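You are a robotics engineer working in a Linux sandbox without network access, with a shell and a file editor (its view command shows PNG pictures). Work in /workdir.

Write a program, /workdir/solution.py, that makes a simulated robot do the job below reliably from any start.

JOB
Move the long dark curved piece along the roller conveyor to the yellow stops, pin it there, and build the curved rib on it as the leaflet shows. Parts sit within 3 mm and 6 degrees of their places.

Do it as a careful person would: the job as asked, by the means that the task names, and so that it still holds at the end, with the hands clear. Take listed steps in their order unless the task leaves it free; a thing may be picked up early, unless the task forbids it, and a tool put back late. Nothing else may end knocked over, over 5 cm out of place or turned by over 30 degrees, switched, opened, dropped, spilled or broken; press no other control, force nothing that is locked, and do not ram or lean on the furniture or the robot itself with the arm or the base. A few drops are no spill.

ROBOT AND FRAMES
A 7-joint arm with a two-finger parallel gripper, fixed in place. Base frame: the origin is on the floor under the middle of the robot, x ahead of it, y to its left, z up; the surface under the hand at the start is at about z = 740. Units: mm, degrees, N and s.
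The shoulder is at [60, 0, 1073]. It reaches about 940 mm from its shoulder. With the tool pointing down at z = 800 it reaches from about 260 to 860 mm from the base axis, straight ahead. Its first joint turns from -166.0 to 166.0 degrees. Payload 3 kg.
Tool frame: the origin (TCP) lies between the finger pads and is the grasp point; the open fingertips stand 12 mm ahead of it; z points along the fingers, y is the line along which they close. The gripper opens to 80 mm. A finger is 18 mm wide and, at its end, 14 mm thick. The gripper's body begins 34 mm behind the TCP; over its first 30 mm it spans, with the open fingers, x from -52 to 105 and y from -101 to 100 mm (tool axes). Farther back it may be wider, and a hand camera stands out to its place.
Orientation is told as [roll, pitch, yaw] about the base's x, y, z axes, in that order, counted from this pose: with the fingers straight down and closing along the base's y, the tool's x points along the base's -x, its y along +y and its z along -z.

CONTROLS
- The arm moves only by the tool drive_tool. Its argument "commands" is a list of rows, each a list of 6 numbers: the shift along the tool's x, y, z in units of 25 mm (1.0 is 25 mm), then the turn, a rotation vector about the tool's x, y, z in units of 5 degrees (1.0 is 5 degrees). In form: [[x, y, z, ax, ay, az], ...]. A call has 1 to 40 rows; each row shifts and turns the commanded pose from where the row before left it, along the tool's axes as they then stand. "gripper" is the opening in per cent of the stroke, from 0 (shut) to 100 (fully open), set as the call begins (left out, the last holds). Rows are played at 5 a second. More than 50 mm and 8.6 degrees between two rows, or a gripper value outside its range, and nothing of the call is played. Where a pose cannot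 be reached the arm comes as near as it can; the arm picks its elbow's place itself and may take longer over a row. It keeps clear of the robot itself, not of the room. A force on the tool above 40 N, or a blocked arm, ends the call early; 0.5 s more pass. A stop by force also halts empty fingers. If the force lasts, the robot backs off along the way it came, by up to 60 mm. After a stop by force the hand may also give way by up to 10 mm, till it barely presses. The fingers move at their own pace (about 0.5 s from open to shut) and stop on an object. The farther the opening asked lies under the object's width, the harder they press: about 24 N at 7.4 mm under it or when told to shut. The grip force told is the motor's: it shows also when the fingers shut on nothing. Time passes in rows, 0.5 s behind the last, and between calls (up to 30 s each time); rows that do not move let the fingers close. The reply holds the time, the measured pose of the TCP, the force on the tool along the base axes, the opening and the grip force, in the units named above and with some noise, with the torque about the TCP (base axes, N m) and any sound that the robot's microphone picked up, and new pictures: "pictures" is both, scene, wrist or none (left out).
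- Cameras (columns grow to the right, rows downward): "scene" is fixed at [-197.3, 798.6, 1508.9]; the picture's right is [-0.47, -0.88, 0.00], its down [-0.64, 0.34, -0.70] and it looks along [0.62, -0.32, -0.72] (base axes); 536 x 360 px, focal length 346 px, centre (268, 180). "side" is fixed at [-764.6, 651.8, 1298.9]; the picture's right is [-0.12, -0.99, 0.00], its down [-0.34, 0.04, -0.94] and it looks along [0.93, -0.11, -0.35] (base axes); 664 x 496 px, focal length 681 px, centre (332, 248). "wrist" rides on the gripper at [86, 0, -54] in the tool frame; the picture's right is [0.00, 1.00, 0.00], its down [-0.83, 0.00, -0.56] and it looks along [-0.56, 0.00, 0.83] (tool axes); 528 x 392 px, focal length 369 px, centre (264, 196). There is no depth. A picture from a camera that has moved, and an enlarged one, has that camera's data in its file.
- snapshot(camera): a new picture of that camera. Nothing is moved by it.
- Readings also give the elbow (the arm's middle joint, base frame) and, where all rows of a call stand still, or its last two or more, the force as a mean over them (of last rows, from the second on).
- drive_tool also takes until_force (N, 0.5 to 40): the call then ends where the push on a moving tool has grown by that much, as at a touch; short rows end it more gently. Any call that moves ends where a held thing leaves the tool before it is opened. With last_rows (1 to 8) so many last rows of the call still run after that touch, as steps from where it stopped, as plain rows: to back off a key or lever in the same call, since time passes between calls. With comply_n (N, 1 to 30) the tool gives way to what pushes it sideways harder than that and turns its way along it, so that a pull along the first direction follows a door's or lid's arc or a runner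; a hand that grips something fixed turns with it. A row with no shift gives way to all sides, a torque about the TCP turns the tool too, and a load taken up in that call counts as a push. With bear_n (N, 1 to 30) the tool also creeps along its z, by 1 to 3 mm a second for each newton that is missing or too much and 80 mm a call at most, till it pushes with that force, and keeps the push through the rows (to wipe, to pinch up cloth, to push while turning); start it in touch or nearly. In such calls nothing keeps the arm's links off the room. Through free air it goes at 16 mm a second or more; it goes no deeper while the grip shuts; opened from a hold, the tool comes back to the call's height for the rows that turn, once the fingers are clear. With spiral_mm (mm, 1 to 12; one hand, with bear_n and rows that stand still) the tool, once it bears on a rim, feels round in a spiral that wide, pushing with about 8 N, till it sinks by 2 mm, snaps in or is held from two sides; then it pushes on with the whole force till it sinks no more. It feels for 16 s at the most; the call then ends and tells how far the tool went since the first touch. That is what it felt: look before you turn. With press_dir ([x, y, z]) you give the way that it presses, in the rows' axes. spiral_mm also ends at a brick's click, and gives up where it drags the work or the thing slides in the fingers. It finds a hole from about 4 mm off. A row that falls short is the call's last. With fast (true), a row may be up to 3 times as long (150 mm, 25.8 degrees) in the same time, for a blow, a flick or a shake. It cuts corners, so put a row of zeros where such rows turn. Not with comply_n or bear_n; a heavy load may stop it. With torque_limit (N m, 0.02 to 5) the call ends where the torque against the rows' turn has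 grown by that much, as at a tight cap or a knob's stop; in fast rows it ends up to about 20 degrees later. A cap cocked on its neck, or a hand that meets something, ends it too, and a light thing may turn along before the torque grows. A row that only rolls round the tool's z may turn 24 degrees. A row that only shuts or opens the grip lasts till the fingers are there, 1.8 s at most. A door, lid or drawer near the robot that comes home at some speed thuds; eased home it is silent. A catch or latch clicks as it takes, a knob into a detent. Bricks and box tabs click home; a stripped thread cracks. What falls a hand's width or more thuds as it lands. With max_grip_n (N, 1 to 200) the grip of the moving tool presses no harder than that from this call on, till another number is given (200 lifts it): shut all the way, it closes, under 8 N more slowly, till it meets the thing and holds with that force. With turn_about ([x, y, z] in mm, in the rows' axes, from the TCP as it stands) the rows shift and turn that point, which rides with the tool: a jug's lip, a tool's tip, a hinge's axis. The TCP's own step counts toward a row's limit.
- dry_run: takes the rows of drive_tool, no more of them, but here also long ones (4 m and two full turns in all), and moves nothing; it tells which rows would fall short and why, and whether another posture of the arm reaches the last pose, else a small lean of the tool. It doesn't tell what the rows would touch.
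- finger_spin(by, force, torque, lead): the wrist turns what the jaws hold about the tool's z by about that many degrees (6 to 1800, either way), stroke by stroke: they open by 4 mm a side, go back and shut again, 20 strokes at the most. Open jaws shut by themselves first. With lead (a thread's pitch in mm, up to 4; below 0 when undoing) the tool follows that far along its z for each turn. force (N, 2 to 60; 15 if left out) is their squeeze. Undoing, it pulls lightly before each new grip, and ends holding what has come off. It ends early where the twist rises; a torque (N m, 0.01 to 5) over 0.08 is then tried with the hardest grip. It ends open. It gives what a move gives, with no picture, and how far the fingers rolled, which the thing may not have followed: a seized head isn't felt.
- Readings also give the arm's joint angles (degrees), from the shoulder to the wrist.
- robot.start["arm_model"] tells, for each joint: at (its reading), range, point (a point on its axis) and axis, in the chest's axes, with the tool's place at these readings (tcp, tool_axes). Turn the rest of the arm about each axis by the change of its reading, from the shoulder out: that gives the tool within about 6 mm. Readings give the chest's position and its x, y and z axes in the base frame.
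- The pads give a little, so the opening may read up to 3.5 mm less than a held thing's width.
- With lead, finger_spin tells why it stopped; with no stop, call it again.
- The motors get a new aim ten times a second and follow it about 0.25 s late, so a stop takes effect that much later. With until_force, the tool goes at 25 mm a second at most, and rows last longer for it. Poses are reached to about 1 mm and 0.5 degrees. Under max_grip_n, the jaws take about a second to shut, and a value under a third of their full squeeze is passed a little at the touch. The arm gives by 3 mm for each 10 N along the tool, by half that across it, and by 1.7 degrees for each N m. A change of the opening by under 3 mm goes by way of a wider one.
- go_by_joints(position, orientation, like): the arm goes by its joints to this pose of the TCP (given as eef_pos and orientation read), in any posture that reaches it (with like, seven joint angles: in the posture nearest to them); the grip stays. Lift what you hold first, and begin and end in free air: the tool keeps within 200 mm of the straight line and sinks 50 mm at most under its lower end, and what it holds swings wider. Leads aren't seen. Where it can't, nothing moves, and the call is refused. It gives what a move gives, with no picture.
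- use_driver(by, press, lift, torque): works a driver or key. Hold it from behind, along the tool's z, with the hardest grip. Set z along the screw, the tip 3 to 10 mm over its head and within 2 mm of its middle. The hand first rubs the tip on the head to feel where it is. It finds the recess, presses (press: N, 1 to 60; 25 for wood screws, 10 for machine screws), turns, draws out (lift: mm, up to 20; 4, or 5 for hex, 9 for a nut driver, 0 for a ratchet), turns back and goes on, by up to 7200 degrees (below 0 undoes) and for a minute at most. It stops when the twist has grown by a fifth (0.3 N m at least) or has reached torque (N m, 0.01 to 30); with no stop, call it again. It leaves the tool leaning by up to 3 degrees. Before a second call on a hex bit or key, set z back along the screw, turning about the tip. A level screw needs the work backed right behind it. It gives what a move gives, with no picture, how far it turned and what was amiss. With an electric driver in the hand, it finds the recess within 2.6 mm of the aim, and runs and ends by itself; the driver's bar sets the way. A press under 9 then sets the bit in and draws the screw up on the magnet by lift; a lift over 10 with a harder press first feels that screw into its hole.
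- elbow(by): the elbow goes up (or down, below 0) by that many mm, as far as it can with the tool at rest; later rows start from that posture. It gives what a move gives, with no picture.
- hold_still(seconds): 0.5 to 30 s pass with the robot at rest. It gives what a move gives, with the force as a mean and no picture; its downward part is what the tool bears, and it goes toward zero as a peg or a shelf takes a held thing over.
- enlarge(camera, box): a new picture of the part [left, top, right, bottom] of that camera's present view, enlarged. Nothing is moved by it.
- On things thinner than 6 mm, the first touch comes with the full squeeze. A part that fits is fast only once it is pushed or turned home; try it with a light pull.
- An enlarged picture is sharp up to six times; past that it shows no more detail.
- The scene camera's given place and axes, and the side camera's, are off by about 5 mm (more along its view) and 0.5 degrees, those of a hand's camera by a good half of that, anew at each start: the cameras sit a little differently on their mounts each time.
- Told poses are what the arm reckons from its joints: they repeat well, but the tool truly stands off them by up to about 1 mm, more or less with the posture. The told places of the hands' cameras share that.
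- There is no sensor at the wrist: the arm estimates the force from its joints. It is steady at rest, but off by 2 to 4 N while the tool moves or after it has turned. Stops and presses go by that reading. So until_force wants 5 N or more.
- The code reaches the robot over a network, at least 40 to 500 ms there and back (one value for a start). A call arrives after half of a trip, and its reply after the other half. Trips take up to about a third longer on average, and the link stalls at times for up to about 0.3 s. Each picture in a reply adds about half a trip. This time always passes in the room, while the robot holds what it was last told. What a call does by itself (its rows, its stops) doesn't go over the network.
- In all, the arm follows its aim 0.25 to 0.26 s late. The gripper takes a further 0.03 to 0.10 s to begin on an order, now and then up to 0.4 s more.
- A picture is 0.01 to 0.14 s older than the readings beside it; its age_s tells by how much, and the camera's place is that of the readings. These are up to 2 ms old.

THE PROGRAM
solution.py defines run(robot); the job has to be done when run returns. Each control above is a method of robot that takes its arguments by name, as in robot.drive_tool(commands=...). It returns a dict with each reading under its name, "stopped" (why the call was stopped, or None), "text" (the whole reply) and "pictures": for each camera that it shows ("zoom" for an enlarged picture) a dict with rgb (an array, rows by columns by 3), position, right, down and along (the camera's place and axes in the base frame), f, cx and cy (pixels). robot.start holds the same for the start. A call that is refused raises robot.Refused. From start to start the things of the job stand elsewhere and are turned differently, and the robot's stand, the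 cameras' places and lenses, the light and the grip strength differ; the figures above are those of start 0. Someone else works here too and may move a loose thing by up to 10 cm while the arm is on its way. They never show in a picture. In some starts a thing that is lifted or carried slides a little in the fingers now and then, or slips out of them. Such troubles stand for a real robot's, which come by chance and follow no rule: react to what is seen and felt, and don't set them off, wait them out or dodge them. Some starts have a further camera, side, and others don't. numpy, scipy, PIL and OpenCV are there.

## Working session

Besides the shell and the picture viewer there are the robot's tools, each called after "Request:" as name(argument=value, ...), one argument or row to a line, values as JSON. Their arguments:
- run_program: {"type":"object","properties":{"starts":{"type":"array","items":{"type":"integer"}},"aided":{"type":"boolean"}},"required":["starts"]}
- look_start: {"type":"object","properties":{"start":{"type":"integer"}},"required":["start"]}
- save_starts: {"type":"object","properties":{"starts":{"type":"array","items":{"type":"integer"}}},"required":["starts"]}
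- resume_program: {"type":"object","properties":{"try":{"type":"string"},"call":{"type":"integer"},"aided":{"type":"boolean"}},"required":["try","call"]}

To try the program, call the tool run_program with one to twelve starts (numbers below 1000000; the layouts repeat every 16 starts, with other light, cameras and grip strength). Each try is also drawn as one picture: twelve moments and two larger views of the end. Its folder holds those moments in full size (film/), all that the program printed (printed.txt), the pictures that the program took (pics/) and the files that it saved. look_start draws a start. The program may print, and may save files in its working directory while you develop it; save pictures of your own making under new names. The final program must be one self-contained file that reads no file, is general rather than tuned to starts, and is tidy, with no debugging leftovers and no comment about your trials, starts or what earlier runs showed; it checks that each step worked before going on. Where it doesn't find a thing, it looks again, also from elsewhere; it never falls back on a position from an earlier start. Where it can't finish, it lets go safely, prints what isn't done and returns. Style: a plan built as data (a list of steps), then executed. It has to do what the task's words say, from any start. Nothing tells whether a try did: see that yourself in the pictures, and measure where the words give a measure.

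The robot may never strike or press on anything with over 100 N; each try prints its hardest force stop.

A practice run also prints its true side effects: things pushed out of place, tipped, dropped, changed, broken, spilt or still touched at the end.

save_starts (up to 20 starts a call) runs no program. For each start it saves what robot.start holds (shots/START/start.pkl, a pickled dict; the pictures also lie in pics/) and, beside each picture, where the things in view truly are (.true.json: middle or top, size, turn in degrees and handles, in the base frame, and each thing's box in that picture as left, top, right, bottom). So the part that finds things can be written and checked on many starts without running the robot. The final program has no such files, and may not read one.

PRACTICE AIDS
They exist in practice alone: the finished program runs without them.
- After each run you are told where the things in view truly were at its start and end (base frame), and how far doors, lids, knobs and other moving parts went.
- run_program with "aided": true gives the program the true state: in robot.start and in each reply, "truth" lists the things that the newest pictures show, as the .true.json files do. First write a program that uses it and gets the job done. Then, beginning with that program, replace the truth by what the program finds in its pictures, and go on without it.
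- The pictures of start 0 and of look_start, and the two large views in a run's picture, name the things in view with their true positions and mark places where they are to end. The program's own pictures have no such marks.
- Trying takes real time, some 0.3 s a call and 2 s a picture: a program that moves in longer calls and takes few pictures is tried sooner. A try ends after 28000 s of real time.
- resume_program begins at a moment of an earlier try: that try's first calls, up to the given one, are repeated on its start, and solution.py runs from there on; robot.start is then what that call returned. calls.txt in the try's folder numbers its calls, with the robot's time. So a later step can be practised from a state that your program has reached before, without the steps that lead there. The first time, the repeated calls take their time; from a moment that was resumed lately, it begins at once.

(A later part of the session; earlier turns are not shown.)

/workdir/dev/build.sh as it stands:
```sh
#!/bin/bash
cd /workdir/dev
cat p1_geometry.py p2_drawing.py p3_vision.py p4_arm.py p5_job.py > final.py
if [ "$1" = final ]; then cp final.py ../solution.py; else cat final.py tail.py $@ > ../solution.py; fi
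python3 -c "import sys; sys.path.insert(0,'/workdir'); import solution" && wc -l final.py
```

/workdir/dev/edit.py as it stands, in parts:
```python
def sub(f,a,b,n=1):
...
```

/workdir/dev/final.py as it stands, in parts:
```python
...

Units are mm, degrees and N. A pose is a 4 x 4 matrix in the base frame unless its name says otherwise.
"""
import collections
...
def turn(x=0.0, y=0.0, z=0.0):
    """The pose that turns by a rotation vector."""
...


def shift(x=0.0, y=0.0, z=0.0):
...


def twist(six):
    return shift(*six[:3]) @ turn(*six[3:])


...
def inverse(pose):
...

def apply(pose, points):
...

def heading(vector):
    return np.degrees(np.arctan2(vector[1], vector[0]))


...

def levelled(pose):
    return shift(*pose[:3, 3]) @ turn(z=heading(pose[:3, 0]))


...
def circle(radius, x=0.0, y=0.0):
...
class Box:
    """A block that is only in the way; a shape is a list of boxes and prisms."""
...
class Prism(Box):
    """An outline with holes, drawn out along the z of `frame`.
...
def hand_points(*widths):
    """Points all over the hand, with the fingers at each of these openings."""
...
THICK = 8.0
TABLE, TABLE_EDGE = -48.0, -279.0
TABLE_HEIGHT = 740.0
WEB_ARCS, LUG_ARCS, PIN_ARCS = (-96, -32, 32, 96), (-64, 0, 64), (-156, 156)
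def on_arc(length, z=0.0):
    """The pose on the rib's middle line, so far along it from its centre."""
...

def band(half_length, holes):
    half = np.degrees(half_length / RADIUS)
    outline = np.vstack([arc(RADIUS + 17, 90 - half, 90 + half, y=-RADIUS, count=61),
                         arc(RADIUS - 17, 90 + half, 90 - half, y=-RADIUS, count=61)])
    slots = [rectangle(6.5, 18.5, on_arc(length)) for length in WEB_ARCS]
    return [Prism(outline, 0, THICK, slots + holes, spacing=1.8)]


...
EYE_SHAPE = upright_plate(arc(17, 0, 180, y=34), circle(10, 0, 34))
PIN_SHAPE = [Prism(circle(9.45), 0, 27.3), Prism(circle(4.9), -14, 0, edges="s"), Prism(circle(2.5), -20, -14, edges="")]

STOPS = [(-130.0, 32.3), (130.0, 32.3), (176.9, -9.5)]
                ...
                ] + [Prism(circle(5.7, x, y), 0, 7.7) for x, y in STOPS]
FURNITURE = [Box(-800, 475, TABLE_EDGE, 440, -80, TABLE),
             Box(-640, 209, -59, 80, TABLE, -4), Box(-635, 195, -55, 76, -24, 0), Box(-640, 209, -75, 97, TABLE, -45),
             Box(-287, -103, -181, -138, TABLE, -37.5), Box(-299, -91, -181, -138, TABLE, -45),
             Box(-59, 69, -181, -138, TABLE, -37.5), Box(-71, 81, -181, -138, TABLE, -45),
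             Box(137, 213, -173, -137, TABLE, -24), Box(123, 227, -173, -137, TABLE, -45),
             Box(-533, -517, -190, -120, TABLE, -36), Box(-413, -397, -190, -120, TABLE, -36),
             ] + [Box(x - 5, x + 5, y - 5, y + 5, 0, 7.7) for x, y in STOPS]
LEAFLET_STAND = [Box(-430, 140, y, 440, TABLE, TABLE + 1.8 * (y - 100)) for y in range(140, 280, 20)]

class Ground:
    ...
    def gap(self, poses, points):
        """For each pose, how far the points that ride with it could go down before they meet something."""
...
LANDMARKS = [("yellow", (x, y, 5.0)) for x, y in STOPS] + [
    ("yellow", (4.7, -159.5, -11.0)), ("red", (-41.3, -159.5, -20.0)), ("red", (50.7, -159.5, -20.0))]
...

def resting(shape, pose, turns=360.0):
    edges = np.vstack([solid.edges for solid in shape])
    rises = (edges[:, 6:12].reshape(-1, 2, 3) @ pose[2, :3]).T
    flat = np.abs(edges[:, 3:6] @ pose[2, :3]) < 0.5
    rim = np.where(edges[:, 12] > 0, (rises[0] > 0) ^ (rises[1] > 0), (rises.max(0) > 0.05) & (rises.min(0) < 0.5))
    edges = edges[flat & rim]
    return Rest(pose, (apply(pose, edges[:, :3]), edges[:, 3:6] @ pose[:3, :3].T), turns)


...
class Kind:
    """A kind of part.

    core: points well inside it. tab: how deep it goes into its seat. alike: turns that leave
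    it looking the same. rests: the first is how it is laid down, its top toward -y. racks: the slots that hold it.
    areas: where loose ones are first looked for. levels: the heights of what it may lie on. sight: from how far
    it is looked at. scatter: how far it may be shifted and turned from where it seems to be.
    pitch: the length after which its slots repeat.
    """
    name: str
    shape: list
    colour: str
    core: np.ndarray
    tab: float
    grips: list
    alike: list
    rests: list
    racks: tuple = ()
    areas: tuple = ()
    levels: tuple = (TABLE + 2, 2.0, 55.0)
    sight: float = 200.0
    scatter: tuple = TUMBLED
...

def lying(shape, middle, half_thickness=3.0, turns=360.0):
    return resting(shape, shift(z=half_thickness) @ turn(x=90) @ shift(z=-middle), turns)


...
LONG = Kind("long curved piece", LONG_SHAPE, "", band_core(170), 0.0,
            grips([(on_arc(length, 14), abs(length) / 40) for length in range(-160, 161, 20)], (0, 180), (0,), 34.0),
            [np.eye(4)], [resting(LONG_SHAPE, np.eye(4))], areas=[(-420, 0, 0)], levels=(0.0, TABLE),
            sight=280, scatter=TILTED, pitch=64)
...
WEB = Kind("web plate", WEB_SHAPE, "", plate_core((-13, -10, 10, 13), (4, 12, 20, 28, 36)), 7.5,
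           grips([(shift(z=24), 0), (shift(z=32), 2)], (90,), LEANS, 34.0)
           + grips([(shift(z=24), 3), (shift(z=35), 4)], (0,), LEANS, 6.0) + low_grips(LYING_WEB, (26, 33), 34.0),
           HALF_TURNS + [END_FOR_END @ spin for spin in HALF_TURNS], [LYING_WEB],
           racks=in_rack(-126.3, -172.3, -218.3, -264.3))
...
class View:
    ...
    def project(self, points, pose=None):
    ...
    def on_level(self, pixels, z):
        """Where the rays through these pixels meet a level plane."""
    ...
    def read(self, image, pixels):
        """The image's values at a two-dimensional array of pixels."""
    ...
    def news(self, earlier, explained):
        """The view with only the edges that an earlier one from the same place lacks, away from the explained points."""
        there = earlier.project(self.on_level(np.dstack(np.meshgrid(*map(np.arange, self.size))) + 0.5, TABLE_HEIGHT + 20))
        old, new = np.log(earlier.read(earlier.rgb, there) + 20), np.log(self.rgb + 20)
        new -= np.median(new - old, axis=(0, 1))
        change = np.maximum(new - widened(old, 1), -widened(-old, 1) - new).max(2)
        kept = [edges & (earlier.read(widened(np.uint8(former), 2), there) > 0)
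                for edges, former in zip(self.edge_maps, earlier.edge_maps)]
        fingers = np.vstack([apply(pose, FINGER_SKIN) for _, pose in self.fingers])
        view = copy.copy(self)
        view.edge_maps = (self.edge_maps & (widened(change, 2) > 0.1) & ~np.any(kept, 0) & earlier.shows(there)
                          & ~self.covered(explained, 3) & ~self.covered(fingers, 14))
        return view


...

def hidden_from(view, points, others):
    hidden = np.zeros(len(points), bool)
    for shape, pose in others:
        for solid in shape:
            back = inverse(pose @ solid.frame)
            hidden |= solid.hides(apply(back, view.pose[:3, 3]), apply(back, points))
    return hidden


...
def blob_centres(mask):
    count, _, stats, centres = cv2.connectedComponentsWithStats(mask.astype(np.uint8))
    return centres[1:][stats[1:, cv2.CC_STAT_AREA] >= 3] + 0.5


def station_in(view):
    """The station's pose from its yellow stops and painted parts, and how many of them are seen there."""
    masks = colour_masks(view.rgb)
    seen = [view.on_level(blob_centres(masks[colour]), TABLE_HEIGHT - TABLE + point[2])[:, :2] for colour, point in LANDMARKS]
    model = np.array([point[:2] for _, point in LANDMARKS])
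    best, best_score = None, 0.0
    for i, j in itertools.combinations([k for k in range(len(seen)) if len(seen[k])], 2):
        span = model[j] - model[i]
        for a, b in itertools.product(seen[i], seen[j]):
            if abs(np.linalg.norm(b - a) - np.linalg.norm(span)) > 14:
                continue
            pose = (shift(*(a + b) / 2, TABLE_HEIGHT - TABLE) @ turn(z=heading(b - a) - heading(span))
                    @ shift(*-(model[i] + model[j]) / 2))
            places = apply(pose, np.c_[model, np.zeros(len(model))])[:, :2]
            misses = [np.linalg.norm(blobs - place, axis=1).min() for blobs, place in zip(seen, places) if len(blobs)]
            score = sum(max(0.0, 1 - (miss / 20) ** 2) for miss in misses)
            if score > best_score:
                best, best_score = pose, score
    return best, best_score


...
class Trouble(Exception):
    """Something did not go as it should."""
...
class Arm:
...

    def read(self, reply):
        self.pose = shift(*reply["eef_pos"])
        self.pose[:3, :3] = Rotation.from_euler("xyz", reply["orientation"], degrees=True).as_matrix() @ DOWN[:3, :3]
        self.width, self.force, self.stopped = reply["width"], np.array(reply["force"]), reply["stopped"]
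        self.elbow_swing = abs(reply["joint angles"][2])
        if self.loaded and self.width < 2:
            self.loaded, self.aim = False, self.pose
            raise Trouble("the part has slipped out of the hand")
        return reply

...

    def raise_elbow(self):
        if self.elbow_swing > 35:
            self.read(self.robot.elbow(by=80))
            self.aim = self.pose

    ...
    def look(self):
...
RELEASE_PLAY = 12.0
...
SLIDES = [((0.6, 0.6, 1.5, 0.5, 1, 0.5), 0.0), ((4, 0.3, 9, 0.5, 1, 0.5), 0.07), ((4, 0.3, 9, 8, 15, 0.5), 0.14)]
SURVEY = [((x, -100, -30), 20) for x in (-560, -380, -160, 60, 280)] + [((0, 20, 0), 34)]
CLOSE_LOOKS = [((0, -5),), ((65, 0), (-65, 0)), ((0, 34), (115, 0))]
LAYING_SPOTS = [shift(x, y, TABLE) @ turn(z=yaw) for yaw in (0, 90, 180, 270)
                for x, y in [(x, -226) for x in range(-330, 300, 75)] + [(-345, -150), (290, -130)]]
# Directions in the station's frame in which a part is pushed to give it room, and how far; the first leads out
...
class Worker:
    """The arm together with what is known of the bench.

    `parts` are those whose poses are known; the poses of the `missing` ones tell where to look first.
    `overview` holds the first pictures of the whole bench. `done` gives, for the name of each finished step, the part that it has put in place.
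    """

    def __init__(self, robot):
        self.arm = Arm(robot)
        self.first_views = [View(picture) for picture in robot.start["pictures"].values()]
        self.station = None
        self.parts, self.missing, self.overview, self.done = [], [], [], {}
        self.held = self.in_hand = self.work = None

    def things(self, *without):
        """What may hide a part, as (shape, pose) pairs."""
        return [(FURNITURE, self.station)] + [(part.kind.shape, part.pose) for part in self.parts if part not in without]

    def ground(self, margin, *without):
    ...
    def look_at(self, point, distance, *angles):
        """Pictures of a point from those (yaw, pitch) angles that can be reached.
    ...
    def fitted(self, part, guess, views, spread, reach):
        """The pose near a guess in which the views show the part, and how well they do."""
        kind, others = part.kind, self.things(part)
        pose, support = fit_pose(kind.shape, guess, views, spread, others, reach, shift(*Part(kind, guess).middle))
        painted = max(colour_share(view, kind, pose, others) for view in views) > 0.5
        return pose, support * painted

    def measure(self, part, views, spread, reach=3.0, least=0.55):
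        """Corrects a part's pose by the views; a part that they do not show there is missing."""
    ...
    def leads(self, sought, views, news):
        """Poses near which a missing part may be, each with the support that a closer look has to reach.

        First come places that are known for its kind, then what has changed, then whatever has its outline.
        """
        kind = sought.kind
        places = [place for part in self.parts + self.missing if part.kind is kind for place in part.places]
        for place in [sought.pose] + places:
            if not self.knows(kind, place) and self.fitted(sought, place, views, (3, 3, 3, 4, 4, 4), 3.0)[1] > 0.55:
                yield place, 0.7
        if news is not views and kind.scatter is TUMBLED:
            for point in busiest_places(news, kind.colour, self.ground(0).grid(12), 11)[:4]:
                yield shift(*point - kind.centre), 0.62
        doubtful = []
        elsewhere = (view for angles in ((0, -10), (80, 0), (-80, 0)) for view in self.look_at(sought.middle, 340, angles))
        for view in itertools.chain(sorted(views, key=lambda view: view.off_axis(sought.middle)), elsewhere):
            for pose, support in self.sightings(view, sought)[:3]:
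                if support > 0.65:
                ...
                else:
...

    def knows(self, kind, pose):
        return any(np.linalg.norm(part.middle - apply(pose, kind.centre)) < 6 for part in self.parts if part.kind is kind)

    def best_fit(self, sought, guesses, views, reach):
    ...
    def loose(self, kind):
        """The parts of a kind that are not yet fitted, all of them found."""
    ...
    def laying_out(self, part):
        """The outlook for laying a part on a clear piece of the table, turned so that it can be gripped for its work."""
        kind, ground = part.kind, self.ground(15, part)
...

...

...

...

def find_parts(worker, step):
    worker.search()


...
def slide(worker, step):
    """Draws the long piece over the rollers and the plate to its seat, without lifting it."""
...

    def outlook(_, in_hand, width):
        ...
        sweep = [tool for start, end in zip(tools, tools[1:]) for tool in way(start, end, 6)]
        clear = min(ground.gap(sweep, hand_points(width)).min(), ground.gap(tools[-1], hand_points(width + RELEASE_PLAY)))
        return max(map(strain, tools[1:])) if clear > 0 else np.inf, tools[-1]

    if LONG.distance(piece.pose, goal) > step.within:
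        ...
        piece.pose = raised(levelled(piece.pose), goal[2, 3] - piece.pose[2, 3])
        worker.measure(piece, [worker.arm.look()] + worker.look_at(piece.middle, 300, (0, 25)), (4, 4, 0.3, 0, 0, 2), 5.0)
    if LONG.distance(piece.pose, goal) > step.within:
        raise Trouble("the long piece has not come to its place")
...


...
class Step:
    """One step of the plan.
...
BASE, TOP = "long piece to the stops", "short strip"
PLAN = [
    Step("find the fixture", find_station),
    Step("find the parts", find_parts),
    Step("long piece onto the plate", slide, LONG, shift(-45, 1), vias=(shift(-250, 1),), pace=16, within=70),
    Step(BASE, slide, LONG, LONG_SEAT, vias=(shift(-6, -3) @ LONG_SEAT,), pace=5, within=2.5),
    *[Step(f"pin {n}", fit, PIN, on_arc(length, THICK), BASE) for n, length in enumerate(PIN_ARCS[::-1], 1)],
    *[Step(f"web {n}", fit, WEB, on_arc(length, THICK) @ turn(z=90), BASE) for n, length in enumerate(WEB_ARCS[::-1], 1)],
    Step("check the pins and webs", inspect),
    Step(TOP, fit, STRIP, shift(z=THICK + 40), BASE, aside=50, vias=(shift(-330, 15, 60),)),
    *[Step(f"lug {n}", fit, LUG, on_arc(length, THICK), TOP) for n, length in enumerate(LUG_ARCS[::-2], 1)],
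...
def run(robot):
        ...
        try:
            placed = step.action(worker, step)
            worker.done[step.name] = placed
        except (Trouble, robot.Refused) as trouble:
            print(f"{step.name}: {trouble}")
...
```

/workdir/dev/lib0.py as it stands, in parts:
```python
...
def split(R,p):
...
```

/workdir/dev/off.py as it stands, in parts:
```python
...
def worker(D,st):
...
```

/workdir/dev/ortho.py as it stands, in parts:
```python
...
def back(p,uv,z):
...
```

```bash
cd /workdir/dev; python3 - <<'E'
from edit import *
P1,P2,P3,P4,P5='p1_geometry.py p2_drawing.py p3_vision.py p4_arm.py p5_job.py'.split()
def doc(f,head,text,ind=4):
    sub(f,head+'\n',head+'\n'+' '*ind+'"""'+text+'"""\n')
sub(P1,'''Units are mm, degrees and N. A pose is a 4 x 4 matrix in the base frame unless its name says otherwise.
''','''The plan is the list PLAN at the end. Parts are located by laying the edges of their drawings on the wrist camera's
pictures. A step that goes wrong raises Trouble; the hand is then emptied, lost parts are looked for again, and the
first step that is not done is taken up anew.

Units are mm, degrees and N. A pose is a 4 x 4 matrix in the base frame unless its name says otherwise.
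''')
doc(P1,'def twist(six):','The pose for a shift and a rotation vector; untwist gives them back.')
doc(P1,'def heading(vector):',"A vector's direction as seen from above.")
doc(P1,'def levelled(pose):','The pose with its z set upright.')
doc(P2,'def band(half_length, holes):','A curved flat piece with slots for the webs and these further holes.')
doc(P2,'def resting(shape, pose, turns=360.0):','The rest in this pose, which looks the same again after `turns` degrees about the upright.')
doc(P2,'def lying(shape, middle, half_thickness=3.0, turns=360.0):','The rest of an upright part on its side.')
sub(P2,'''PIN_SHAPE = [Prism(circle(9.45), 0, 27.3), Prism(circle(4.9), -14, 0, edges="s"), Prism(circle(2.5), -20, -14, edges="")]''',
'''PIN_SHAPE = [Prism(circle(9.45), 0, 27.3), Prism(circle(4.9), -14, 0, edges="s"),
             Prism(circle(2.5), -20, -14, edges="")]''')
sub(P2,'''FURNITURE = [Box(-800, 475, TABLE_EDGE, 440, -80, TABLE),
             Box(-640, 209, -59, 80, TABLE, -4), Box(-635, 195, -55, 76, -24, 0), Box(-640, 209, -75, 97, TABLE, -45),
             Box(-287, -103, -181, -138, TABLE, -37.5), Box(-299, -91, -181, -138, TABLE, -45),
             Box(-59, 69, -181, -138, TABLE, -37.5), Box(-71, 81, -181, -138, TABLE, -45),
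             Box(137, 213, -173, -137, TABLE, -24), Box(123, 227, -173, -137, TABLE, -45),
             Box(-533, -517, -190, -120, TABLE, -36), Box(-413, -397, -190, -120, TABLE, -36),
             ] + [Box(x - 5, x + 5, y - 5, y + 5, 0, 7.7) for x, y in STOPS]
''','''BENCH = [Box(-800, 475, TABLE_EDGE, 440, -80, TABLE)]
CONVEYOR = [Box(-640, 209, -59, 80, TABLE, -4), Box(-635, 195, -55, 76, -24, 0), Box(-640, 209, -75, 97, TABLE, -45)]
WEB_RACK = [Box(-287, -103, -181, -138, TABLE, -37.5), Box(-299, -91, -181, -138, TABLE, -45)]
LUG_RACK = [Box(-59, 69, -181, -138, TABLE, -37.5), Box(-71, 81, -181, -138, TABLE, -45)]
PIN_RACK = [Box(137, 213, -173, -137, TABLE, -24), Box(123, 227, -173, -137, TABLE, -45)]
STRIP_RESTS = [Box(-533, -517, -190, -120, TABLE, -36), Box(-413, -397, -190, -120, TABLE, -36)]
FURNITURE = (BENCH + CONVEYOR + WEB_RACK + LUG_RACK + PIN_RACK + STRIP_RESTS
             + [Box(x - 5, x + 5, y - 5, y + 5, 0, 7.7) for x, y in STOPS])
''')
sub(P2,'''    core: points well inside it. tab: how deep it goes into its seat. alike: turns that leave
    it looking the same. rests: the first is how it is laid down, its top toward -y. racks: the slots that hold it.
    areas: where loose ones are first looked for. levels: the heights of what it may lie on. sight: from how far
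    it is looked at. scatter: how far it may be shifted and turned from where it seems to be.
    pitch: the length after which its slots repeat.
''','''    core: points well inside it.
    tab: how deep it goes into its seat.
    alike: turns that leave it looking the same.
    rests: how it can lie; the first is how it is laid down, its top toward -y.
    racks: the slots that hold it.
    areas: where loose ones are first looked for.
    levels: the heights of what it may lie on.
    sight: from how far it is looked at.
    scatter: how far it may be shifted and turned from where it seems to be.
    pitch: the length after which its slots repeat.
''')
sub(P3,'''"""The view with only the edges that an earlier one from the same place lacks, away from the explained points."""
        there = earlier.project(self.on_level(np.dstack(np.meshgrid(*map(np.arange, self.size))) + 0.5, TABLE_HEIGHT + 20))
''','''"""The view with only the edges that an earlier one from the same place lacks, away from explained points."""
        pixels = np.dstack(np.meshgrid(*map(np.arange, self.size))) + 0.5
        there = earlier.project(self.on_level(pixels, TABLE_HEIGHT + 20))
''')
sub(P3,'''    seen = [view.on_level(blob_centres(masks[colour]), TABLE_HEIGHT - TABLE + point[2])[:, :2] for colour, point in LANDMARKS]
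''','''    seen = [view.on_level(blob_centres(masks[colour]), TABLE_HEIGHT - TABLE + point[2])[:, :2]
            for colour, point in LANDMARKS]
''')
sub(P3,'    count, _, stats, centres =','    _, _, stats, centres =')
doc(P3,'def hidden_from(view, points, others):','Which of the points lie behind one of the other (shape, pose) pairs.')
doc(P4,'    def read(self, reply):','Takes in a reply; fingers that have shut under a load have lost it.',8)
doc(P4,'    def raise_elbow(self):','Brings up an elbow that has swung far to the side.',8)
sub(P5,'''    `overview` holds the first pictures of the whole bench. `done` gives, for the name of each finished step, the part that it has put in place.
''','''    `overview` holds the first pictures of the whole bench.
    `done` gives, for the name of each finished step, the part that it has put in place.
    `in_hand` is the held part's pose in the tool's frame; `work` is the outlook of the step at hand.
''')
sub(P5,'''        return [(FURNITURE, self.station)] + [(part.kind.shape, part.pose) for part in self.parts if part not in without]
''','''        parts = [(part.kind.shape, part.pose) for part in self.parts if part not in without]
        return [(FURNITURE, self.station)] + parts
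''')
sub(P5,'''        elsewhere = (view for angles in ((0, -10), (80, 0), (-80, 0)) for view in self.look_at(sought.middle, 340, angles))
''','''        elsewhere = (view for angles in FURTHER_LOOKS for view in self.look_at(sought.middle, 340, angles))
''')
sub(P5,'''CLOSE_LOOKS = [((0, -5),), ((65, 0), (-65, 0)), ((0, 34), (115, 0))]
''','''CLOSE_LOOKS = [((0, -5),), ((65, 0), (-65, 0)), ((0, 34), (115, 0))]
FURTHER_LOOKS = [(0, -10), (80, 0), (-80, 0)]
''')
sub(P5,'''SURVEY = [(''','''# The points and pitches of the survey's pictures; the (yaw, pitch) angles from which a part is looked for.
SURVEY = [(''')
sub(P5,'''        return any(np.linalg.norm(part.middle - apply(pose, kind.centre)) < 6 for part in self.parts if part.kind is kind)
''','''        """Whether a part of this kind is already known to be there."""
        middle = apply(pose, kind.centre)
        return any(np.linalg.norm(part.middle - middle) < 6 for part in self.parts if part.kind is kind)
''')
sub(P5,'"""The outlook for laying a part on a clear piece of the table, turned so that it can be gripped for its work."""',
 '"""The outlook for laying a part on a clear piece of the table, so that it can be gripped for its work."""')
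sub(P5,'''        clear = min(ground.gap(sweep, hand_points(width)).min(), ground.gap(tools[-1], hand_points(width + RELEASE_PLAY)))
''','''        clear = min(ground.gap(sweep, hand_points(width)).min(),
                    ground.gap(tools[-1], hand_points(width + RELEASE_PLAY)))
''')
sub(P5,'''        worker.measure(piece, [worker.arm.look()] + worker.look_at(piece.middle, 300, (0, 25)), (4, 4, 0.3, 0, 0, 2), 5.0)
''','''        views = [worker.arm.look()] + worker.look_at(piece.middle, 300, (0, 25))
        worker.measure(piece, views, (4, 4, 0.3, 0, 0, 2), 5.0)
''')
sub(P5,'''    *[Step(f"web {n}", fit, WEB, on_arc(length, THICK) @ turn(z=90), BASE) for n, length in enumerate(WEB_ARCS[::-1], 1)],
''','''    *[Step(f"web {n}", fit, WEB, on_arc(length, THICK) @ turn(z=90), BASE)
      for n, length in enumerate(WEB_ARCS[::-1], 1)],
''')
sub(P5,'''        kind, others = part.kind, self.things(part)
        pose, support = fit_pose''','''        if not views:
            raise Trouble(f"the {part.kind.name} cannot be looked at")
        kind, others = part.kind, self.things(part)
        pose, support = fit_pose''')
doc(P5,'def find_parts(worker, step):','Checks the parts in the racks and finds the loose ones.')
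sub(P5,'''            placed = step.action(worker, step)
            worker.done[step.name] = placed
''','''            worker.done[step.name] = step.action(worker, step)
''')
E
./build.sh final; awk 'length>120 {print FILENAME":"FNR": "length}' final.py; grep -n '#' final.py | grep -v '# ---'; grep -n -i 'start\b\|trial\|run \|debug\|open(' final.py | grep -v 'arm.open\|def open' | head -30
```

```text
1639 final.py
226:# The station's frame lies on the fit-up plate, midway between its pin holes; x runs with the conveyor.
227:# A part's frame has z upward as the part is fitted, from the face that it then rests on.
476:# Rounds of a scatter search: poses tried, share of the spread, its limit, reach of an edge, edge points, poses kept.
996:# How a part may have shifted in the fingers (along and about the tool's axes), and how far that is doubted.
998:# The points and pitches of the survey's pictures; the (yaw, pitch) angles from which a part is looked for.
1004:# Directions in the station's frame in which a part is pushed to give it room, and how far; the first leads out
1005:# of the trough between the racks and the conveyor.
100:def arc(radius, start, end, x=0.0, y=0.0, count=25):
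101:    angles = np.radians(np.linspace(start, end, count))
163:            for start, step, normal, before in zip(loop, steps, normals, np.roll(normals, 1, 0)):
165:                along = start + np.outer((np.arange(count) + 0.5) / count, step)
172:                    rows.append(np.c_[np.tile(start, (len(heights), 1)), heights, np.tile(rest, (len(heights), 1))])
516:        """For each of a number of directions, the picture's edges that run that way."""
878:def way(start, end, step):
881:    for tool in (start, end):
905:        self.read(robot.start)
921:        return [pose for start, end in zip((self.aim,) + targets, targets) for pose in way(start, end, step) + [end]]
1047:        self.first_views = [View(picture) for picture in robot.start["pictures"].values()]
1373:            start = shift(rear[:, 0].min() - half - 4, side, rear[:, 2].max() - 2 + PAD_END) @ turn(z=yaw) @ DOWN
1374:            path = [frame @ shift(x) @ start for x in range(0, length + 1, 4)]
1498:        sweep = [tool for start, end in zip(tools, tools[1:]) for tool in way(start, end, 6)]
```

```bash
cd /workdir/runs; grep -H "^!! trouble" */printed.txt | grep -v "slipped\|did not close" | sed 's/printed.txt:!! trouble://' | awk -F/ '{print $1": "$2}' | sort | uniq -c | tail -50; grep -l "long piece.*slipped" */printed.txt
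```

```text
      1 015_start12:  the long curved piece is no longer where it was
      1 015_start9:  the locating pin cannot be gripped where it is
      1 016_start10:  the arm did not arrive (stopped in row 7: the held thing left the tool; the commanded pose is now the measured one)
      2 016_start12:  no short curved strip is to be seen
      1 016_start12:  the lifting eye is not seen in the hand
      3 016_start13:  the locating pin cannot be gripped where it is
      1 016_start14:  the arm did not arrive (stopped in row 11: the held thing left the tool; the commanded pose is now the measured one)
      1 016_start5:  the arm did not arrive (stopped in row 15: the held thing left the tool; the commanded pose is now the measured one)
      3 016_start6:  the short curved strip cannot be gripped where it is
      1 016_start9:  the long curved piece is not where it was
      2 018_start0:  the arm did not arrive (stopped in row 7: the held thing left the tool; the commanded pose is now the measured one)
      1 018_start0:  the arm did not arrive (stopped in row 9: the held thing left the tool; the commanded pose is now the measured one)
      4 019_start10:  a fixing lug is nowhere to be seen
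      1 019_start10:  the arm did not arrive (stopped in row 7: the held thing left the tool; the commanded pose is now the measured one)
      2 019_start10:  the arm did not arrive (stopped in row 8: the held thing left the tool; the commanded pose is now the measured one)
      1 019_start12:  the arm did not arrive (stopped in row 10: the held thing left the tool; the commanded pose is now the measured one)
      1 019_start12:  the arm did not arrive (stopped in row 8: the held thing left the tool; the commanded pose is now the measured one)
      1 019_start12:  the web plate cannot be gripped as it lies
      1 019_start12:  the web plate cannot be seated as it is held
      2 019_start12:  the web plate is not where it should be
      1 019_start14:  the arm did not arrive (stopped in row 13: the held thing left the tool; the commanded pose is now the measured one)
      2 019_start14:  the arm did not arrive (stopped in row 7: the held thing left the tool; the commanded pose is now the measured one)
      1 019_start14:  the fixing lug cannot be seated as it is held
      2 019_start14:  the fixing lug is not where it should be
      1 019_start5:  the arm did not arrive (stopped in row 7: the held thing left the tool; the commanded pose is now the measured one)
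      1 019_start5:  the fixing lug does not go in
      1 019_start5:  the locating pin cannot be seated as it is held
      1 019_start9:  the long piece has not come to its place
      4 022_start11:  a web plate is nowhere to be seen
      4 022_start1:  a web plate is nowhere to be seen
      2 022_start2:  a web plate is nowhere to be seen
      1 022_start2:  the web plate is not where it should be
      3 022_start3:  a web plate is nowhere to be seen
      3 022_start4:  a locating pin is nowhere to be seen
      2 022_start4:  the arm did not arrive (blocked or out of reach)
      5 022_start7:  a web plate is nowhere to be seen
      2 022_start8:  a web plate is nowhere to be seen
      2 022_start8:  the arm did not arrive (blocked or out of reach)
      3 022_start9:  a web plate is nowhere to be seen
      1 022_start9:  the long piece has not come to its place
      1 025_start8:  the short curved strip is not where it should be
      1 026_start4:  the arm did not arrive (blocked or out of reach)
      2 026_start4:  the fixing lug is not where it should be
      1 026_start4:  the lifting eye is not where it should be
      3 026_start9:  the fixing lug cannot be gripped as it lies
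      1 030_start7:  the short curved strip cannot be gripped as it lies
      1 031_start7:  the short curved strip cannot be gripped as it lies
      1 032_start25:  the web plate cannot be seated as it is held
      1 033_start39:  the web plate is not where it should be
      1 033_start41:  the locating pin cannot be seated as it is held
```

```bash
cd /workdir/dev; cat > x_shove.py <<'E'

# development only: shift the long piece behind the program's back
import os as _os
_rng = np.random.default_rng(int.from_bytes(_os.urandom(4), "little"))
def _shove(low, high):
    def act(worker, step):
        piece, = worker.loose(LONG); old = piece.pose
        x, y, a = _rng.uniform(low, high)
        seat = inverse(worker.station) @ old @ shift(x, y) @ turn(z=a)
        print("   FORCED SHOVE", round(x), round(y), round(a))
        try: slide(worker, Step("x", None, LONG, seat, pace=12, within=8))
        except Trouble as t: print("   FORCED shove failed", t)
        piece.pose = old
        worker.look_at(apply(worker.station, [0, -100, 0]), 330, (0, 10))
    return act
PLAN.insert(4, Step("shove B", _shove((-90, -45, -9), (-15, -12, 9))))
PLAN.insert(2, Step("shove A", _shove((-50, -30, -9), (100, 10, 9))))
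del PLAN[9:]
E
./build.sh x_shove.py
```

```text
1639 final.py
```

Request:
run_program(
  starts=[0,3,9,12],
)

```text
start 0: the program ran to its end; ended at 453 s after 291 calls; force stops 0; side effects: none; picture: runs/034_start0/film.png
truly, at the start (base frame, mm): long dark curved piece middle [327.0, 730.0, 792.0], turned -45.0 degrees; short curved strip middle [153.0, 597.0, 744.0], turned -50.0 degrees; web plate middle [333.0, 501.0, 771.0], turned 45.0 degrees; web plate middle [366.0, 469.0, 771.0], turned 45.0 degrees; web plate middle [398.0, 436.0, 771.0], turned 45.0 degrees; web plate middle [431.0, 404.0, 771.0], turned 45.0 degrees; fixing lug middle [491.0, 344.0, 764.0], turned 45.0 degrees; lifting eye middle [523.0, 311.0, 773.0], turned 45.0 degrees; fixing lug middle [556.0, 278.0, 764.0], turned 45.0 degrees; locating pin middle [623.0, 265.0, 764.0], turned -60.0 degrees; locating pin middle [556.0, 178.0, 764.0], turned -176.0 degrees
truly, at the end (base frame, mm): long dark curved piece middle [640.0, 434.0, 792.0], turned -45.0 degrees; short curved strip middle [153.0, 597.0, 744.0], turned -50.0 degrees; web plate middle [711.0, 370.0, 816.0], turned 33.0 degrees; web plate middle [366.0, 469.0, 771.0], turned 45.0 degrees; web plate middle [398.0, 436.0, 771.0], turned 45.0 degrees; web plate middle [431.0, 404.0, 771.0], turned 45.0 degrees; fixing lug middle [491.0, 344.0, 764.0], turned 45.0 degrees; lifting eye middle [523.0, 311.0, 773.0], turned 45.0 degrees; fixing lug middle [556.0, 278.0, 764.0], turned 45.0 degrees; locating pin middle [524.0, 535.0, 800.0], turned -52.0 degrees; locating pin middle [740.0, 319.0, 800.0], turned 175.0 degrees; conveyor roller middle [484.0, 590.0, 776.0], turned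 to 1428.4 degrees (shut 0.0, open 360.0); curved rib leaflet middle [760.0, 703.0, 873.0], turned -49.0 degrees; conveyor roller middle [456.0, 619.0, 776.0], turned to 864.3 degrees (shut 0.0, open 360.0); conveyor roller middle [428.0, 647.0, 776.0], turned to 876.2 degrees (shut 0.0, open 360.0); conveyor roller middle [400.0, 675.0, 776.0], turned to 949.8 degrees (shut 0.0, open 360.0)
truly, parts that move: conveyor roller turns from 0 (shut) to 360 (open) degrees: 0 at the start, 0 to 1429.9 on the way, 1428.4 at the end; conveyor roller turns from 0 (shut) to 360 (open) degrees: 0 at the start, -19.9 to 864.3 on the way, 864.3 at the end; conveyor roller turns from 0 (shut) to 360 (open) degrees: 0 at the start, -79.4 to 876.2 on the way, 876.2 at the end; conveyor roller turns from 0 (shut) to 360 (open) degrees: 0 at the start, 0 to 1428.4 on the way, 1428.4 at the end; conveyor roller turns from 0 (shut) to 360 (open) degrees: -0 at the start, -72 to 949.8 on the way, 949.8 at the end; conveyor roller turns from 0 (shut) to 360 (open) degrees: -0 at the start, -60.5 to 962.3 on the way, 962.3 at the end; conveyor roller turns from 0 (shut) to 360 (open) degrees: -0 at the start, -80.2 to 286.5 on the way, 286.5 at the end; conveyor roller turns from 0 (shut) to 360 (open) degrees: -0 at the start, -74.7 to 432.7 on the way, 432.7 at the end
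b is built.
.                                                                                                                                                                                                                                                                                                                                                                                                                                                                                                                                                                                                                                                                                                                                                                                                                                                                                                                                                                                                                                                                                                                                                                                                                                                                                                                                                                                                                                                                                                                                                                                                                                                                                                                                                                                                                                                                                                                                                                                                                                                                                                                                                                                                                                                                                                                                                                                            .
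SLIPS [] TROUBLES ['long piece onto the plate: the long curved piece is not where it shoul', 'pin 1: the long curved piece is not where it should be'] LEFT [] cpu 52 calls 210 views 70

start 3: the program ran to its end; ended at 496 s after 318 calls; force stops 0; side effects: none; picture: runs/034_start3/film.png
truly, at the start (base frame, mm): long dark curved piece middle [292.0, 695.0, 792.0], turned -45.0 degrees; short curved strip middle [165.0, 616.0, 756.0], turned -53.0 degrees; web plate middle [298.0, 466.0, 771.0], turned 45.0 degrees; web plate middle [330.0, 433.0, 771.0], turned 45.0 degrees; web plate middle [363.0, 401.0, 771.0], turned 45.0 degrees; web plate middle [395.0, 368.0, 771.0], turned 45.0 degrees; fixing lug middle [455.0, 308.0, 764.0], turned 45.0 degrees; lifting eye middle [488.0, 276.0, 773.0], turned 45.0 degrees; fixing lug middle [520.0, 243.0, 764.0], turned 45.0 degrees; locating pin middle [510.0, 186.0, 764.0], turned 52.0 degrees; locating pin middle [537.0, 116.0, 764.0], turned 36.0 degrees
truly, at the end (base frame, mm): long dark curved piece middle [605.0, 399.0, 792.0], turned -45.0 degrees; short curved strip middle [165.0, 616.0, 756.0], turned -53.0 degrees; web plate middle [677.0, 336.0, 816.0], turned 32.0 degrees; web plate middle [330.0, 433.0, 771.0], turned 45.0 degrees; web plate middle [363.0, 401.0, 771.0], turned 45.0 degrees; web plate middle [395.0, 368.0, 771.0], turned 45.0 degrees; fixing lug middle [455.0, 308.0, 764.0], turned 45.0 degrees; lifting eye middle [488.0, 276.0, 773.0], turned 45.0 degrees; fixing lug middle [520.0, 243.0, 764.0], turned 45.0 degrees; locating pin middle [705.0, 284.0, 800.0], turned 56.0 degrees; locating pin middle [489.0, 500.0, 800.0], turned 108.0 degrees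; conveyor roller middle [449.0, 555.0, 776.0], turned to 1549.7 degrees (shut 0.0, open 360.0); conveyor roller middle [421.0, 583.0, 776.0], turned to 757.1 degrees (shut 0.0, open 360.0); curved rib leaflet middle [608.0, 726.0, 873.0], turned -43.0 degrees; conveyor roller middle [392.0, 612.0, 776.0], turned to 745.0 degrees (shut 0.0, open 360.0); conveyor roller middle [364.0, 640.0, 776.0], turned to 726.3 degrees (shut 0.0, open 360.0)
truly, parts that move: conveyor roller turns from 0 (shut) to 360 (open) degrees: 0 at the start, 0 to 1551.2 on the way, 1549.7 at the end; conveyor roller turns from 0 (shut) to 360 (open) degrees: 0 at the start, -21.4 to 757.1 on the way, 757.1 at the end; conveyor roller turns from 0 (shut) to 360 (open) degrees: 0 at the start, -104.1 to 745 on the way, 745 at the end; conveyor roller turns from 0 (shut) to 360 (open) degrees: 0 at the start, 0 to 1405.6 on the way, 1405.6 at the end; conveyor roller turns from 0 (shut) to 360 (open) degrees: -0 at the start, -106.1 to 726.3 on the way, 726.3 at the end; conveyor roller turns from 0 (shut) to 360 (open) degrees: -0 at the start, -121.2 to 288.9 on the way, 288.9 at the end; conveyor roller turns from 0 (shut) to 360 (open) degrees: -0 at the start, -108.6 to 153.1 on the way, 153.1 at the end; conveyor roller turns from 0 (shut) to 360 (open) degrees: -0 at the start, -128 to 435.7 on the way, 435.7 at the end
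b is built.
.                                                                                                                                                                                                                                                                                                                                                                                                                                                                                                                                                                                                                                                                                                                                                                                                                                                                                                                                                                                                                                                                                                                                                                                                                                                                                                                                                                                                                                                                                                                                                                                                                                                                                                                                                                                                                                                                                                                                                                                                                                                                                                                                                                                                                                                                                                                                                                                            .
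SLIPS [] TROUBLES ['long piece onto the plate: the long curved piece is not where it shoul', 'pin 1: the long curved piece is not where it should be'] LEFT [] cpu 65 calls 225 views 77

start 9: the program ran to its end; ended at 473 s after 296 calls; force stops 0; side effects: none; picture: runs/034_start9/film.png
truly, at the start (base frame, mm): long dark curved piece middle [433.0, 695.0, 792.0], turned -45.0 degrees; short curved strip middle [311.0, 634.0, 756.0], turned -39.0 degrees; web plate middle [439.0, 466.0, 771.0], turned 45.0 degrees; web plate middle [472.0, 433.0, 771.0], turned 45.0 degrees; web plate middle [504.0, 401.0, 771.0], turned 45.0 degrees; web plate middle [537.0, 368.0, 771.0], turned 45.0 degrees; fixing lug middle [597.0, 308.0, 764.0], turned 45.0 degrees; lifting eye middle [629.0, 276.0, 773.0], turned 45.0 degrees; fixing lug middle [662.0, 243.0, 764.0], turned 45.0 degrees; locating pin middle [586.0, 447.0, 768.0], turned -127.0 degrees; locating pin middle [701.0, 92.0, 764.0], turned -97.0 degrees
truly, at the end (base frame, mm): long dark curved piece middle [746.0, 399.0, 792.0], turned -45.0 degrees; short curved strip middle [311.0, 634.0, 756.0], turned -39.0 degrees; web plate middle [439.0, 466.0, 771.0], turned 45.0 degrees; web plate middle [472.0, 433.0, 771.0], turned 45.0 degrees; web plate middle [504.0, 401.0, 771.0], turned 45.0 degrees; web plate middle [818.0, 336.0, 816.0], turned 33.0 degrees; fixing lug middle [597.0, 308.0, 764.0], turned 45.0 degrees; lifting eye middle [629.0, 276.0, 773.0], turned 45.0 degrees; fixing lug middle [662.0, 243.0, 764.0], turned 45.0 degrees; locating pin middle [630.0, 500.0, 800.0], turned -107.0 degrees; locating pin middle [846.0, 284.0, 800.0], turned -89.0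 degrees; conveyor roller middle [591.0, 555.0, 776.0], turned to 1507.2 degrees (shut 0.0, open 360.0); conveyor roller middle [562.0, 583.0, 776.0], turned to 701.8 degrees (shut 0.0, open 360.0); curved rib leaflet middle [853.0, 709.0, 873.0], turned -46.0 degrees; conveyor roller middle [534.0, 612.0, 776.0], turned to 641.7 degrees (shut 0.0, open 360.0); conveyor roller middle [506.0, 640.0, 776.0], turned to 727.6 degrees (shut 0.0, open 360.0)
truly, parts that move: conveyor roller turns from 0 (shut) to 360 (open) degrees: 0 at the start, -0.1 to 1508.3 on the way, 1507.2 at the end; conveyor roller turns from 0 (shut) to 360 (open) degrees: 0 at the start, -1 to 701.8 on the way, 701.8 at the end; conveyor roller turns from 0 (shut) to 360 (open) degrees: 0 at the start, -0.4 to 641.7 on the way, 641.7 at the end; conveyor roller turns from 0 (shut) to 360 (open) degrees: 0 at the start, 0 to 1449.7 on the way, 1449.7 at the end; conveyor roller turns from 0 (shut) to 360 (open) degrees: -0 at the start, -0.3 to 727.6 on the way, 727.6 at the end; conveyor roller turns from 0 (shut) to 360 (open) degrees: -0 at the start, -0.2 to 737.7 on the way, 737.7 at the end; conveyor roller turns from 0 (shut) to 360 (open) degrees: -0 at the start, -0 to 260.4 on the way, 260.4 at the end; conveyor roller turns from 0 (shut) to 360 (open) degrees: -0 at the start, -0 to 103.2 on the way, 103.2 at the end
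b is built.
.                                                                                                                                                                                                                                                                                                                                                                                                                                                                                                                                                                                                                                                                                                                                                                                                                                                                                                                                                                                                                                                                                                                                                                                                                                                                                                                                                                                                                                                                                                                                                                                                                                                                                                                                                                                                                                                                                                                                                                                                                                                                                                                                                                                                                                                                                                                                                                                            .
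SLIPS [] TROUBLES ['long piece onto the plate: the long curved piece is not where it shoul', 'pin 1: the long curved piece is not where it should be'] LEFT [] cpu 51 calls 202 views 66

start 12: the program ran to its end; ended at 490 s after 285 calls; force stops 0; side effects: none; picture: runs/034_start12/film.png
truly, at the start (base frame, mm): long dark curved piece middle [363.0, 695.0, 792.0], turned -45.0 degrees; short curved strip middle [205.0, 580.0, 754.0], turned -46.0 degrees; web plate middle [368.0, 466.0, 771.0], turned 45.0 degrees; web plate middle [401.0, 433.0, 771.0], turned 45.0 degrees; web plate middle [433.0, 401.0, 771.0], turned 45.0 degrees; web plate middle [466.0, 368.0, 771.0], turned 45.0 degrees; fixing lug middle [526.0, 308.0, 764.0], turned 45.0 degrees; lifting eye middle [559.0, 276.0, 773.0], turned 45.0 degrees; fixing lug middle [591.0, 243.0, 764.0], turned 45.0 degrees; locating pin middle [606.0, 162.0, 764.0], turned -100.0 degrees; locating pin middle [664.0, 255.0, 764.0], turned -141.0 degrees
truly, at the end (base frame, mm): long dark curved piece middle [676.0, 399.0, 792.0], turned -45.0 degrees; short curved strip middle [205.0, 580.0, 754.0], turned -46.0 degrees; web plate middle [748.0, 336.0, 816.0], turned 32.0 degrees; web plate middle [401.0, 433.0, 771.0], turned 45.0 degrees; web plate middle [433.0, 401.0, 771.0], turned 45.0 degrees; web plate middle [466.0, 368.0, 771.0], turned 45.0 degrees; fixing lug middle [526.0, 308.0, 764.0], turned 45.0 degrees; lifting eye middle [559.0, 276.0, 773.0], turned 45.0 degrees; fixing lug middle [591.0, 243.0, 764.0], turned 45.0 degrees; locating pin middle [776.0, 284.0, 800.0], turned -90.0 degrees; locating pin middle [560.0, 500.0, 800.0], turned -178.0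 degrees; conveyor roller middle [520.0, 555.0, 776.0], turned to 1470.4 degrees (shut 0.0, open 360.0); curved rib leaflet middle [772.0, 673.0, 873.0], turned -44.0 degrees; conveyor roller middle [491.0, 583.0, 776.0], turned to 740.1 degrees (shut 0.0, open 360.0); conveyor roller middle [463.0, 612.0, 776.0], turned to 634.5 degrees (shut 0.0, open 360.0); conveyor roller middle [435.0, 640.0, 776.0], turned to 743.2 degrees (shut 0.0, open 360.0)
truly, parts that move: conveyor roller turns from 0 (shut) to 360 (open) degrees: 0 at the start, 0 to 1470.4 on the way, 1470.4 at the end; conveyor roller turns from 0 (shut) to 360 (open) degrees: 0 at the start, -7.8 to 740.1 on the way, 740.1 at the end; conveyor roller turns from 0 (shut) to 360 (open) degrees: 0 at the start, -92.2 to 634.5 on the way, 634.5 at the end; conveyor roller turns from 0 (shut) to 360 (open) degrees: 0 at the start, 0 to 1363.7 on the way, 1363.7 at the end; conveyor roller turns from 0 (shut) to 360 (open) degrees: -0 at the start, -44.4 to 743.2 on the way, 743.2 at the end; conveyor roller turns from 0 (shut) to 360 (open) degrees: -0 at the start, -44.1 to 841.5 on the way, 841.5 at the end; conveyor roller turns from 0 (shut) to 360 (open) degrees: -0 at the start, -92.8 to 285.9 on the way, 285.9 at the end; conveyor roller turns from 0 (shut) to 360 (open) degrees: -0 at the start, -104.3 to 124.9 on the way, 124.9 at the end
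b is built.
.                                                                                                                                                                                                                                                                                                                                                                                                                                                                                                                                                                                                                                                                                                                                                                                                                                                                                                                                                                                                                                                                                                                                                                                                                                                                                                                                                                                                                                                                                                                                                                                                                                                                                                                                                                                                                                                                                                                                                                                                                                                                                                                                                                                                                                                                                                                                                                                            .
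SLIPS [] TROUBLES ['long piece onto the plate: the long curved piece is not where it shoul', 'pin 1: the long curved piece is not where it should be'] LEFT [] cpu 59 calls 212 views 71
```

```bash
cd /workdir/dev; ./build.sh final; cmp final.py ../solution.py && md5sum ../solution.py; tail -45 ../solution.py
```

```text
1639 final.py
1dd9ccac045d64616c16fc57da57dc6e  ../solution.py
    """
    name: str
    action: callable
    kind: Kind = None
    seat: np.ndarray = None
    host: str = ""
    aside: float = 0.0
    vias: tuple = ()
    pace: float = 0.0
    within: float = 0.0


BASE, TOP = "long piece to the stops", "short strip"
PLAN = [
    Step("find the fixture", find_station),
    Step("find the parts", find_parts),
    Step("long piece onto the plate", slide, LONG, shift(-45, 1), vias=(shift(-250, 1),), pace=16, within=70),
    Step(BASE, slide, LONG, LONG_SEAT, vias=(shift(-6, -3) @ LONG_SEAT,), pace=5, within=2.5),
    *[Step(f"pin {n}", fit, PIN, on_arc(length, THICK), BASE) for n, length in enumerate(PIN_ARCS[::-1], 1)],
    *[Step(f"web {n}", fit, WEB, on_arc(length, THICK) @ turn(z=90), BASE)
      for n, length in enumerate(WEB_ARCS[::-1], 1)],
    Step("check the pins and webs", inspect),
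    Step(TOP, fit, STRIP, shift(z=THICK + 40), BASE, aside=50, vias=(shift(-330, 15, 60),)),
    *[Step(f"lug {n}", fit, LUG, on_arc(length, THICK), TOP) for n, length in enumerate(LUG_ARCS[::-2], 1)],
    Step("lifting eye", fit, EYE, on_arc(LUG_ARCS[1], THICK), TOP),
    Step("check the rib", inspect),
]
MOST_TRIES = 8


def run(robot):
    """Does the first step of the plan that is not done, until all are or one has been tried too often."""
    worker, tries = Worker(robot), collections.Counter()
    while left := [step for step in PLAN if step.name not in worker.done]:
        step = left[0]
        tries[step.name] += 1
        if tries[step.name] > MOST_TRIES:
            print("Not done:", ", ".join(step.name for step in left))
            return
        try:
            worker.done[step.name] = step.action(worker, step)
        except (Trouble, robot.Refused) as trouble:
            print(f"{step.name}: {trouble}")
            worker.recover()
    print("The rib is built.")
```

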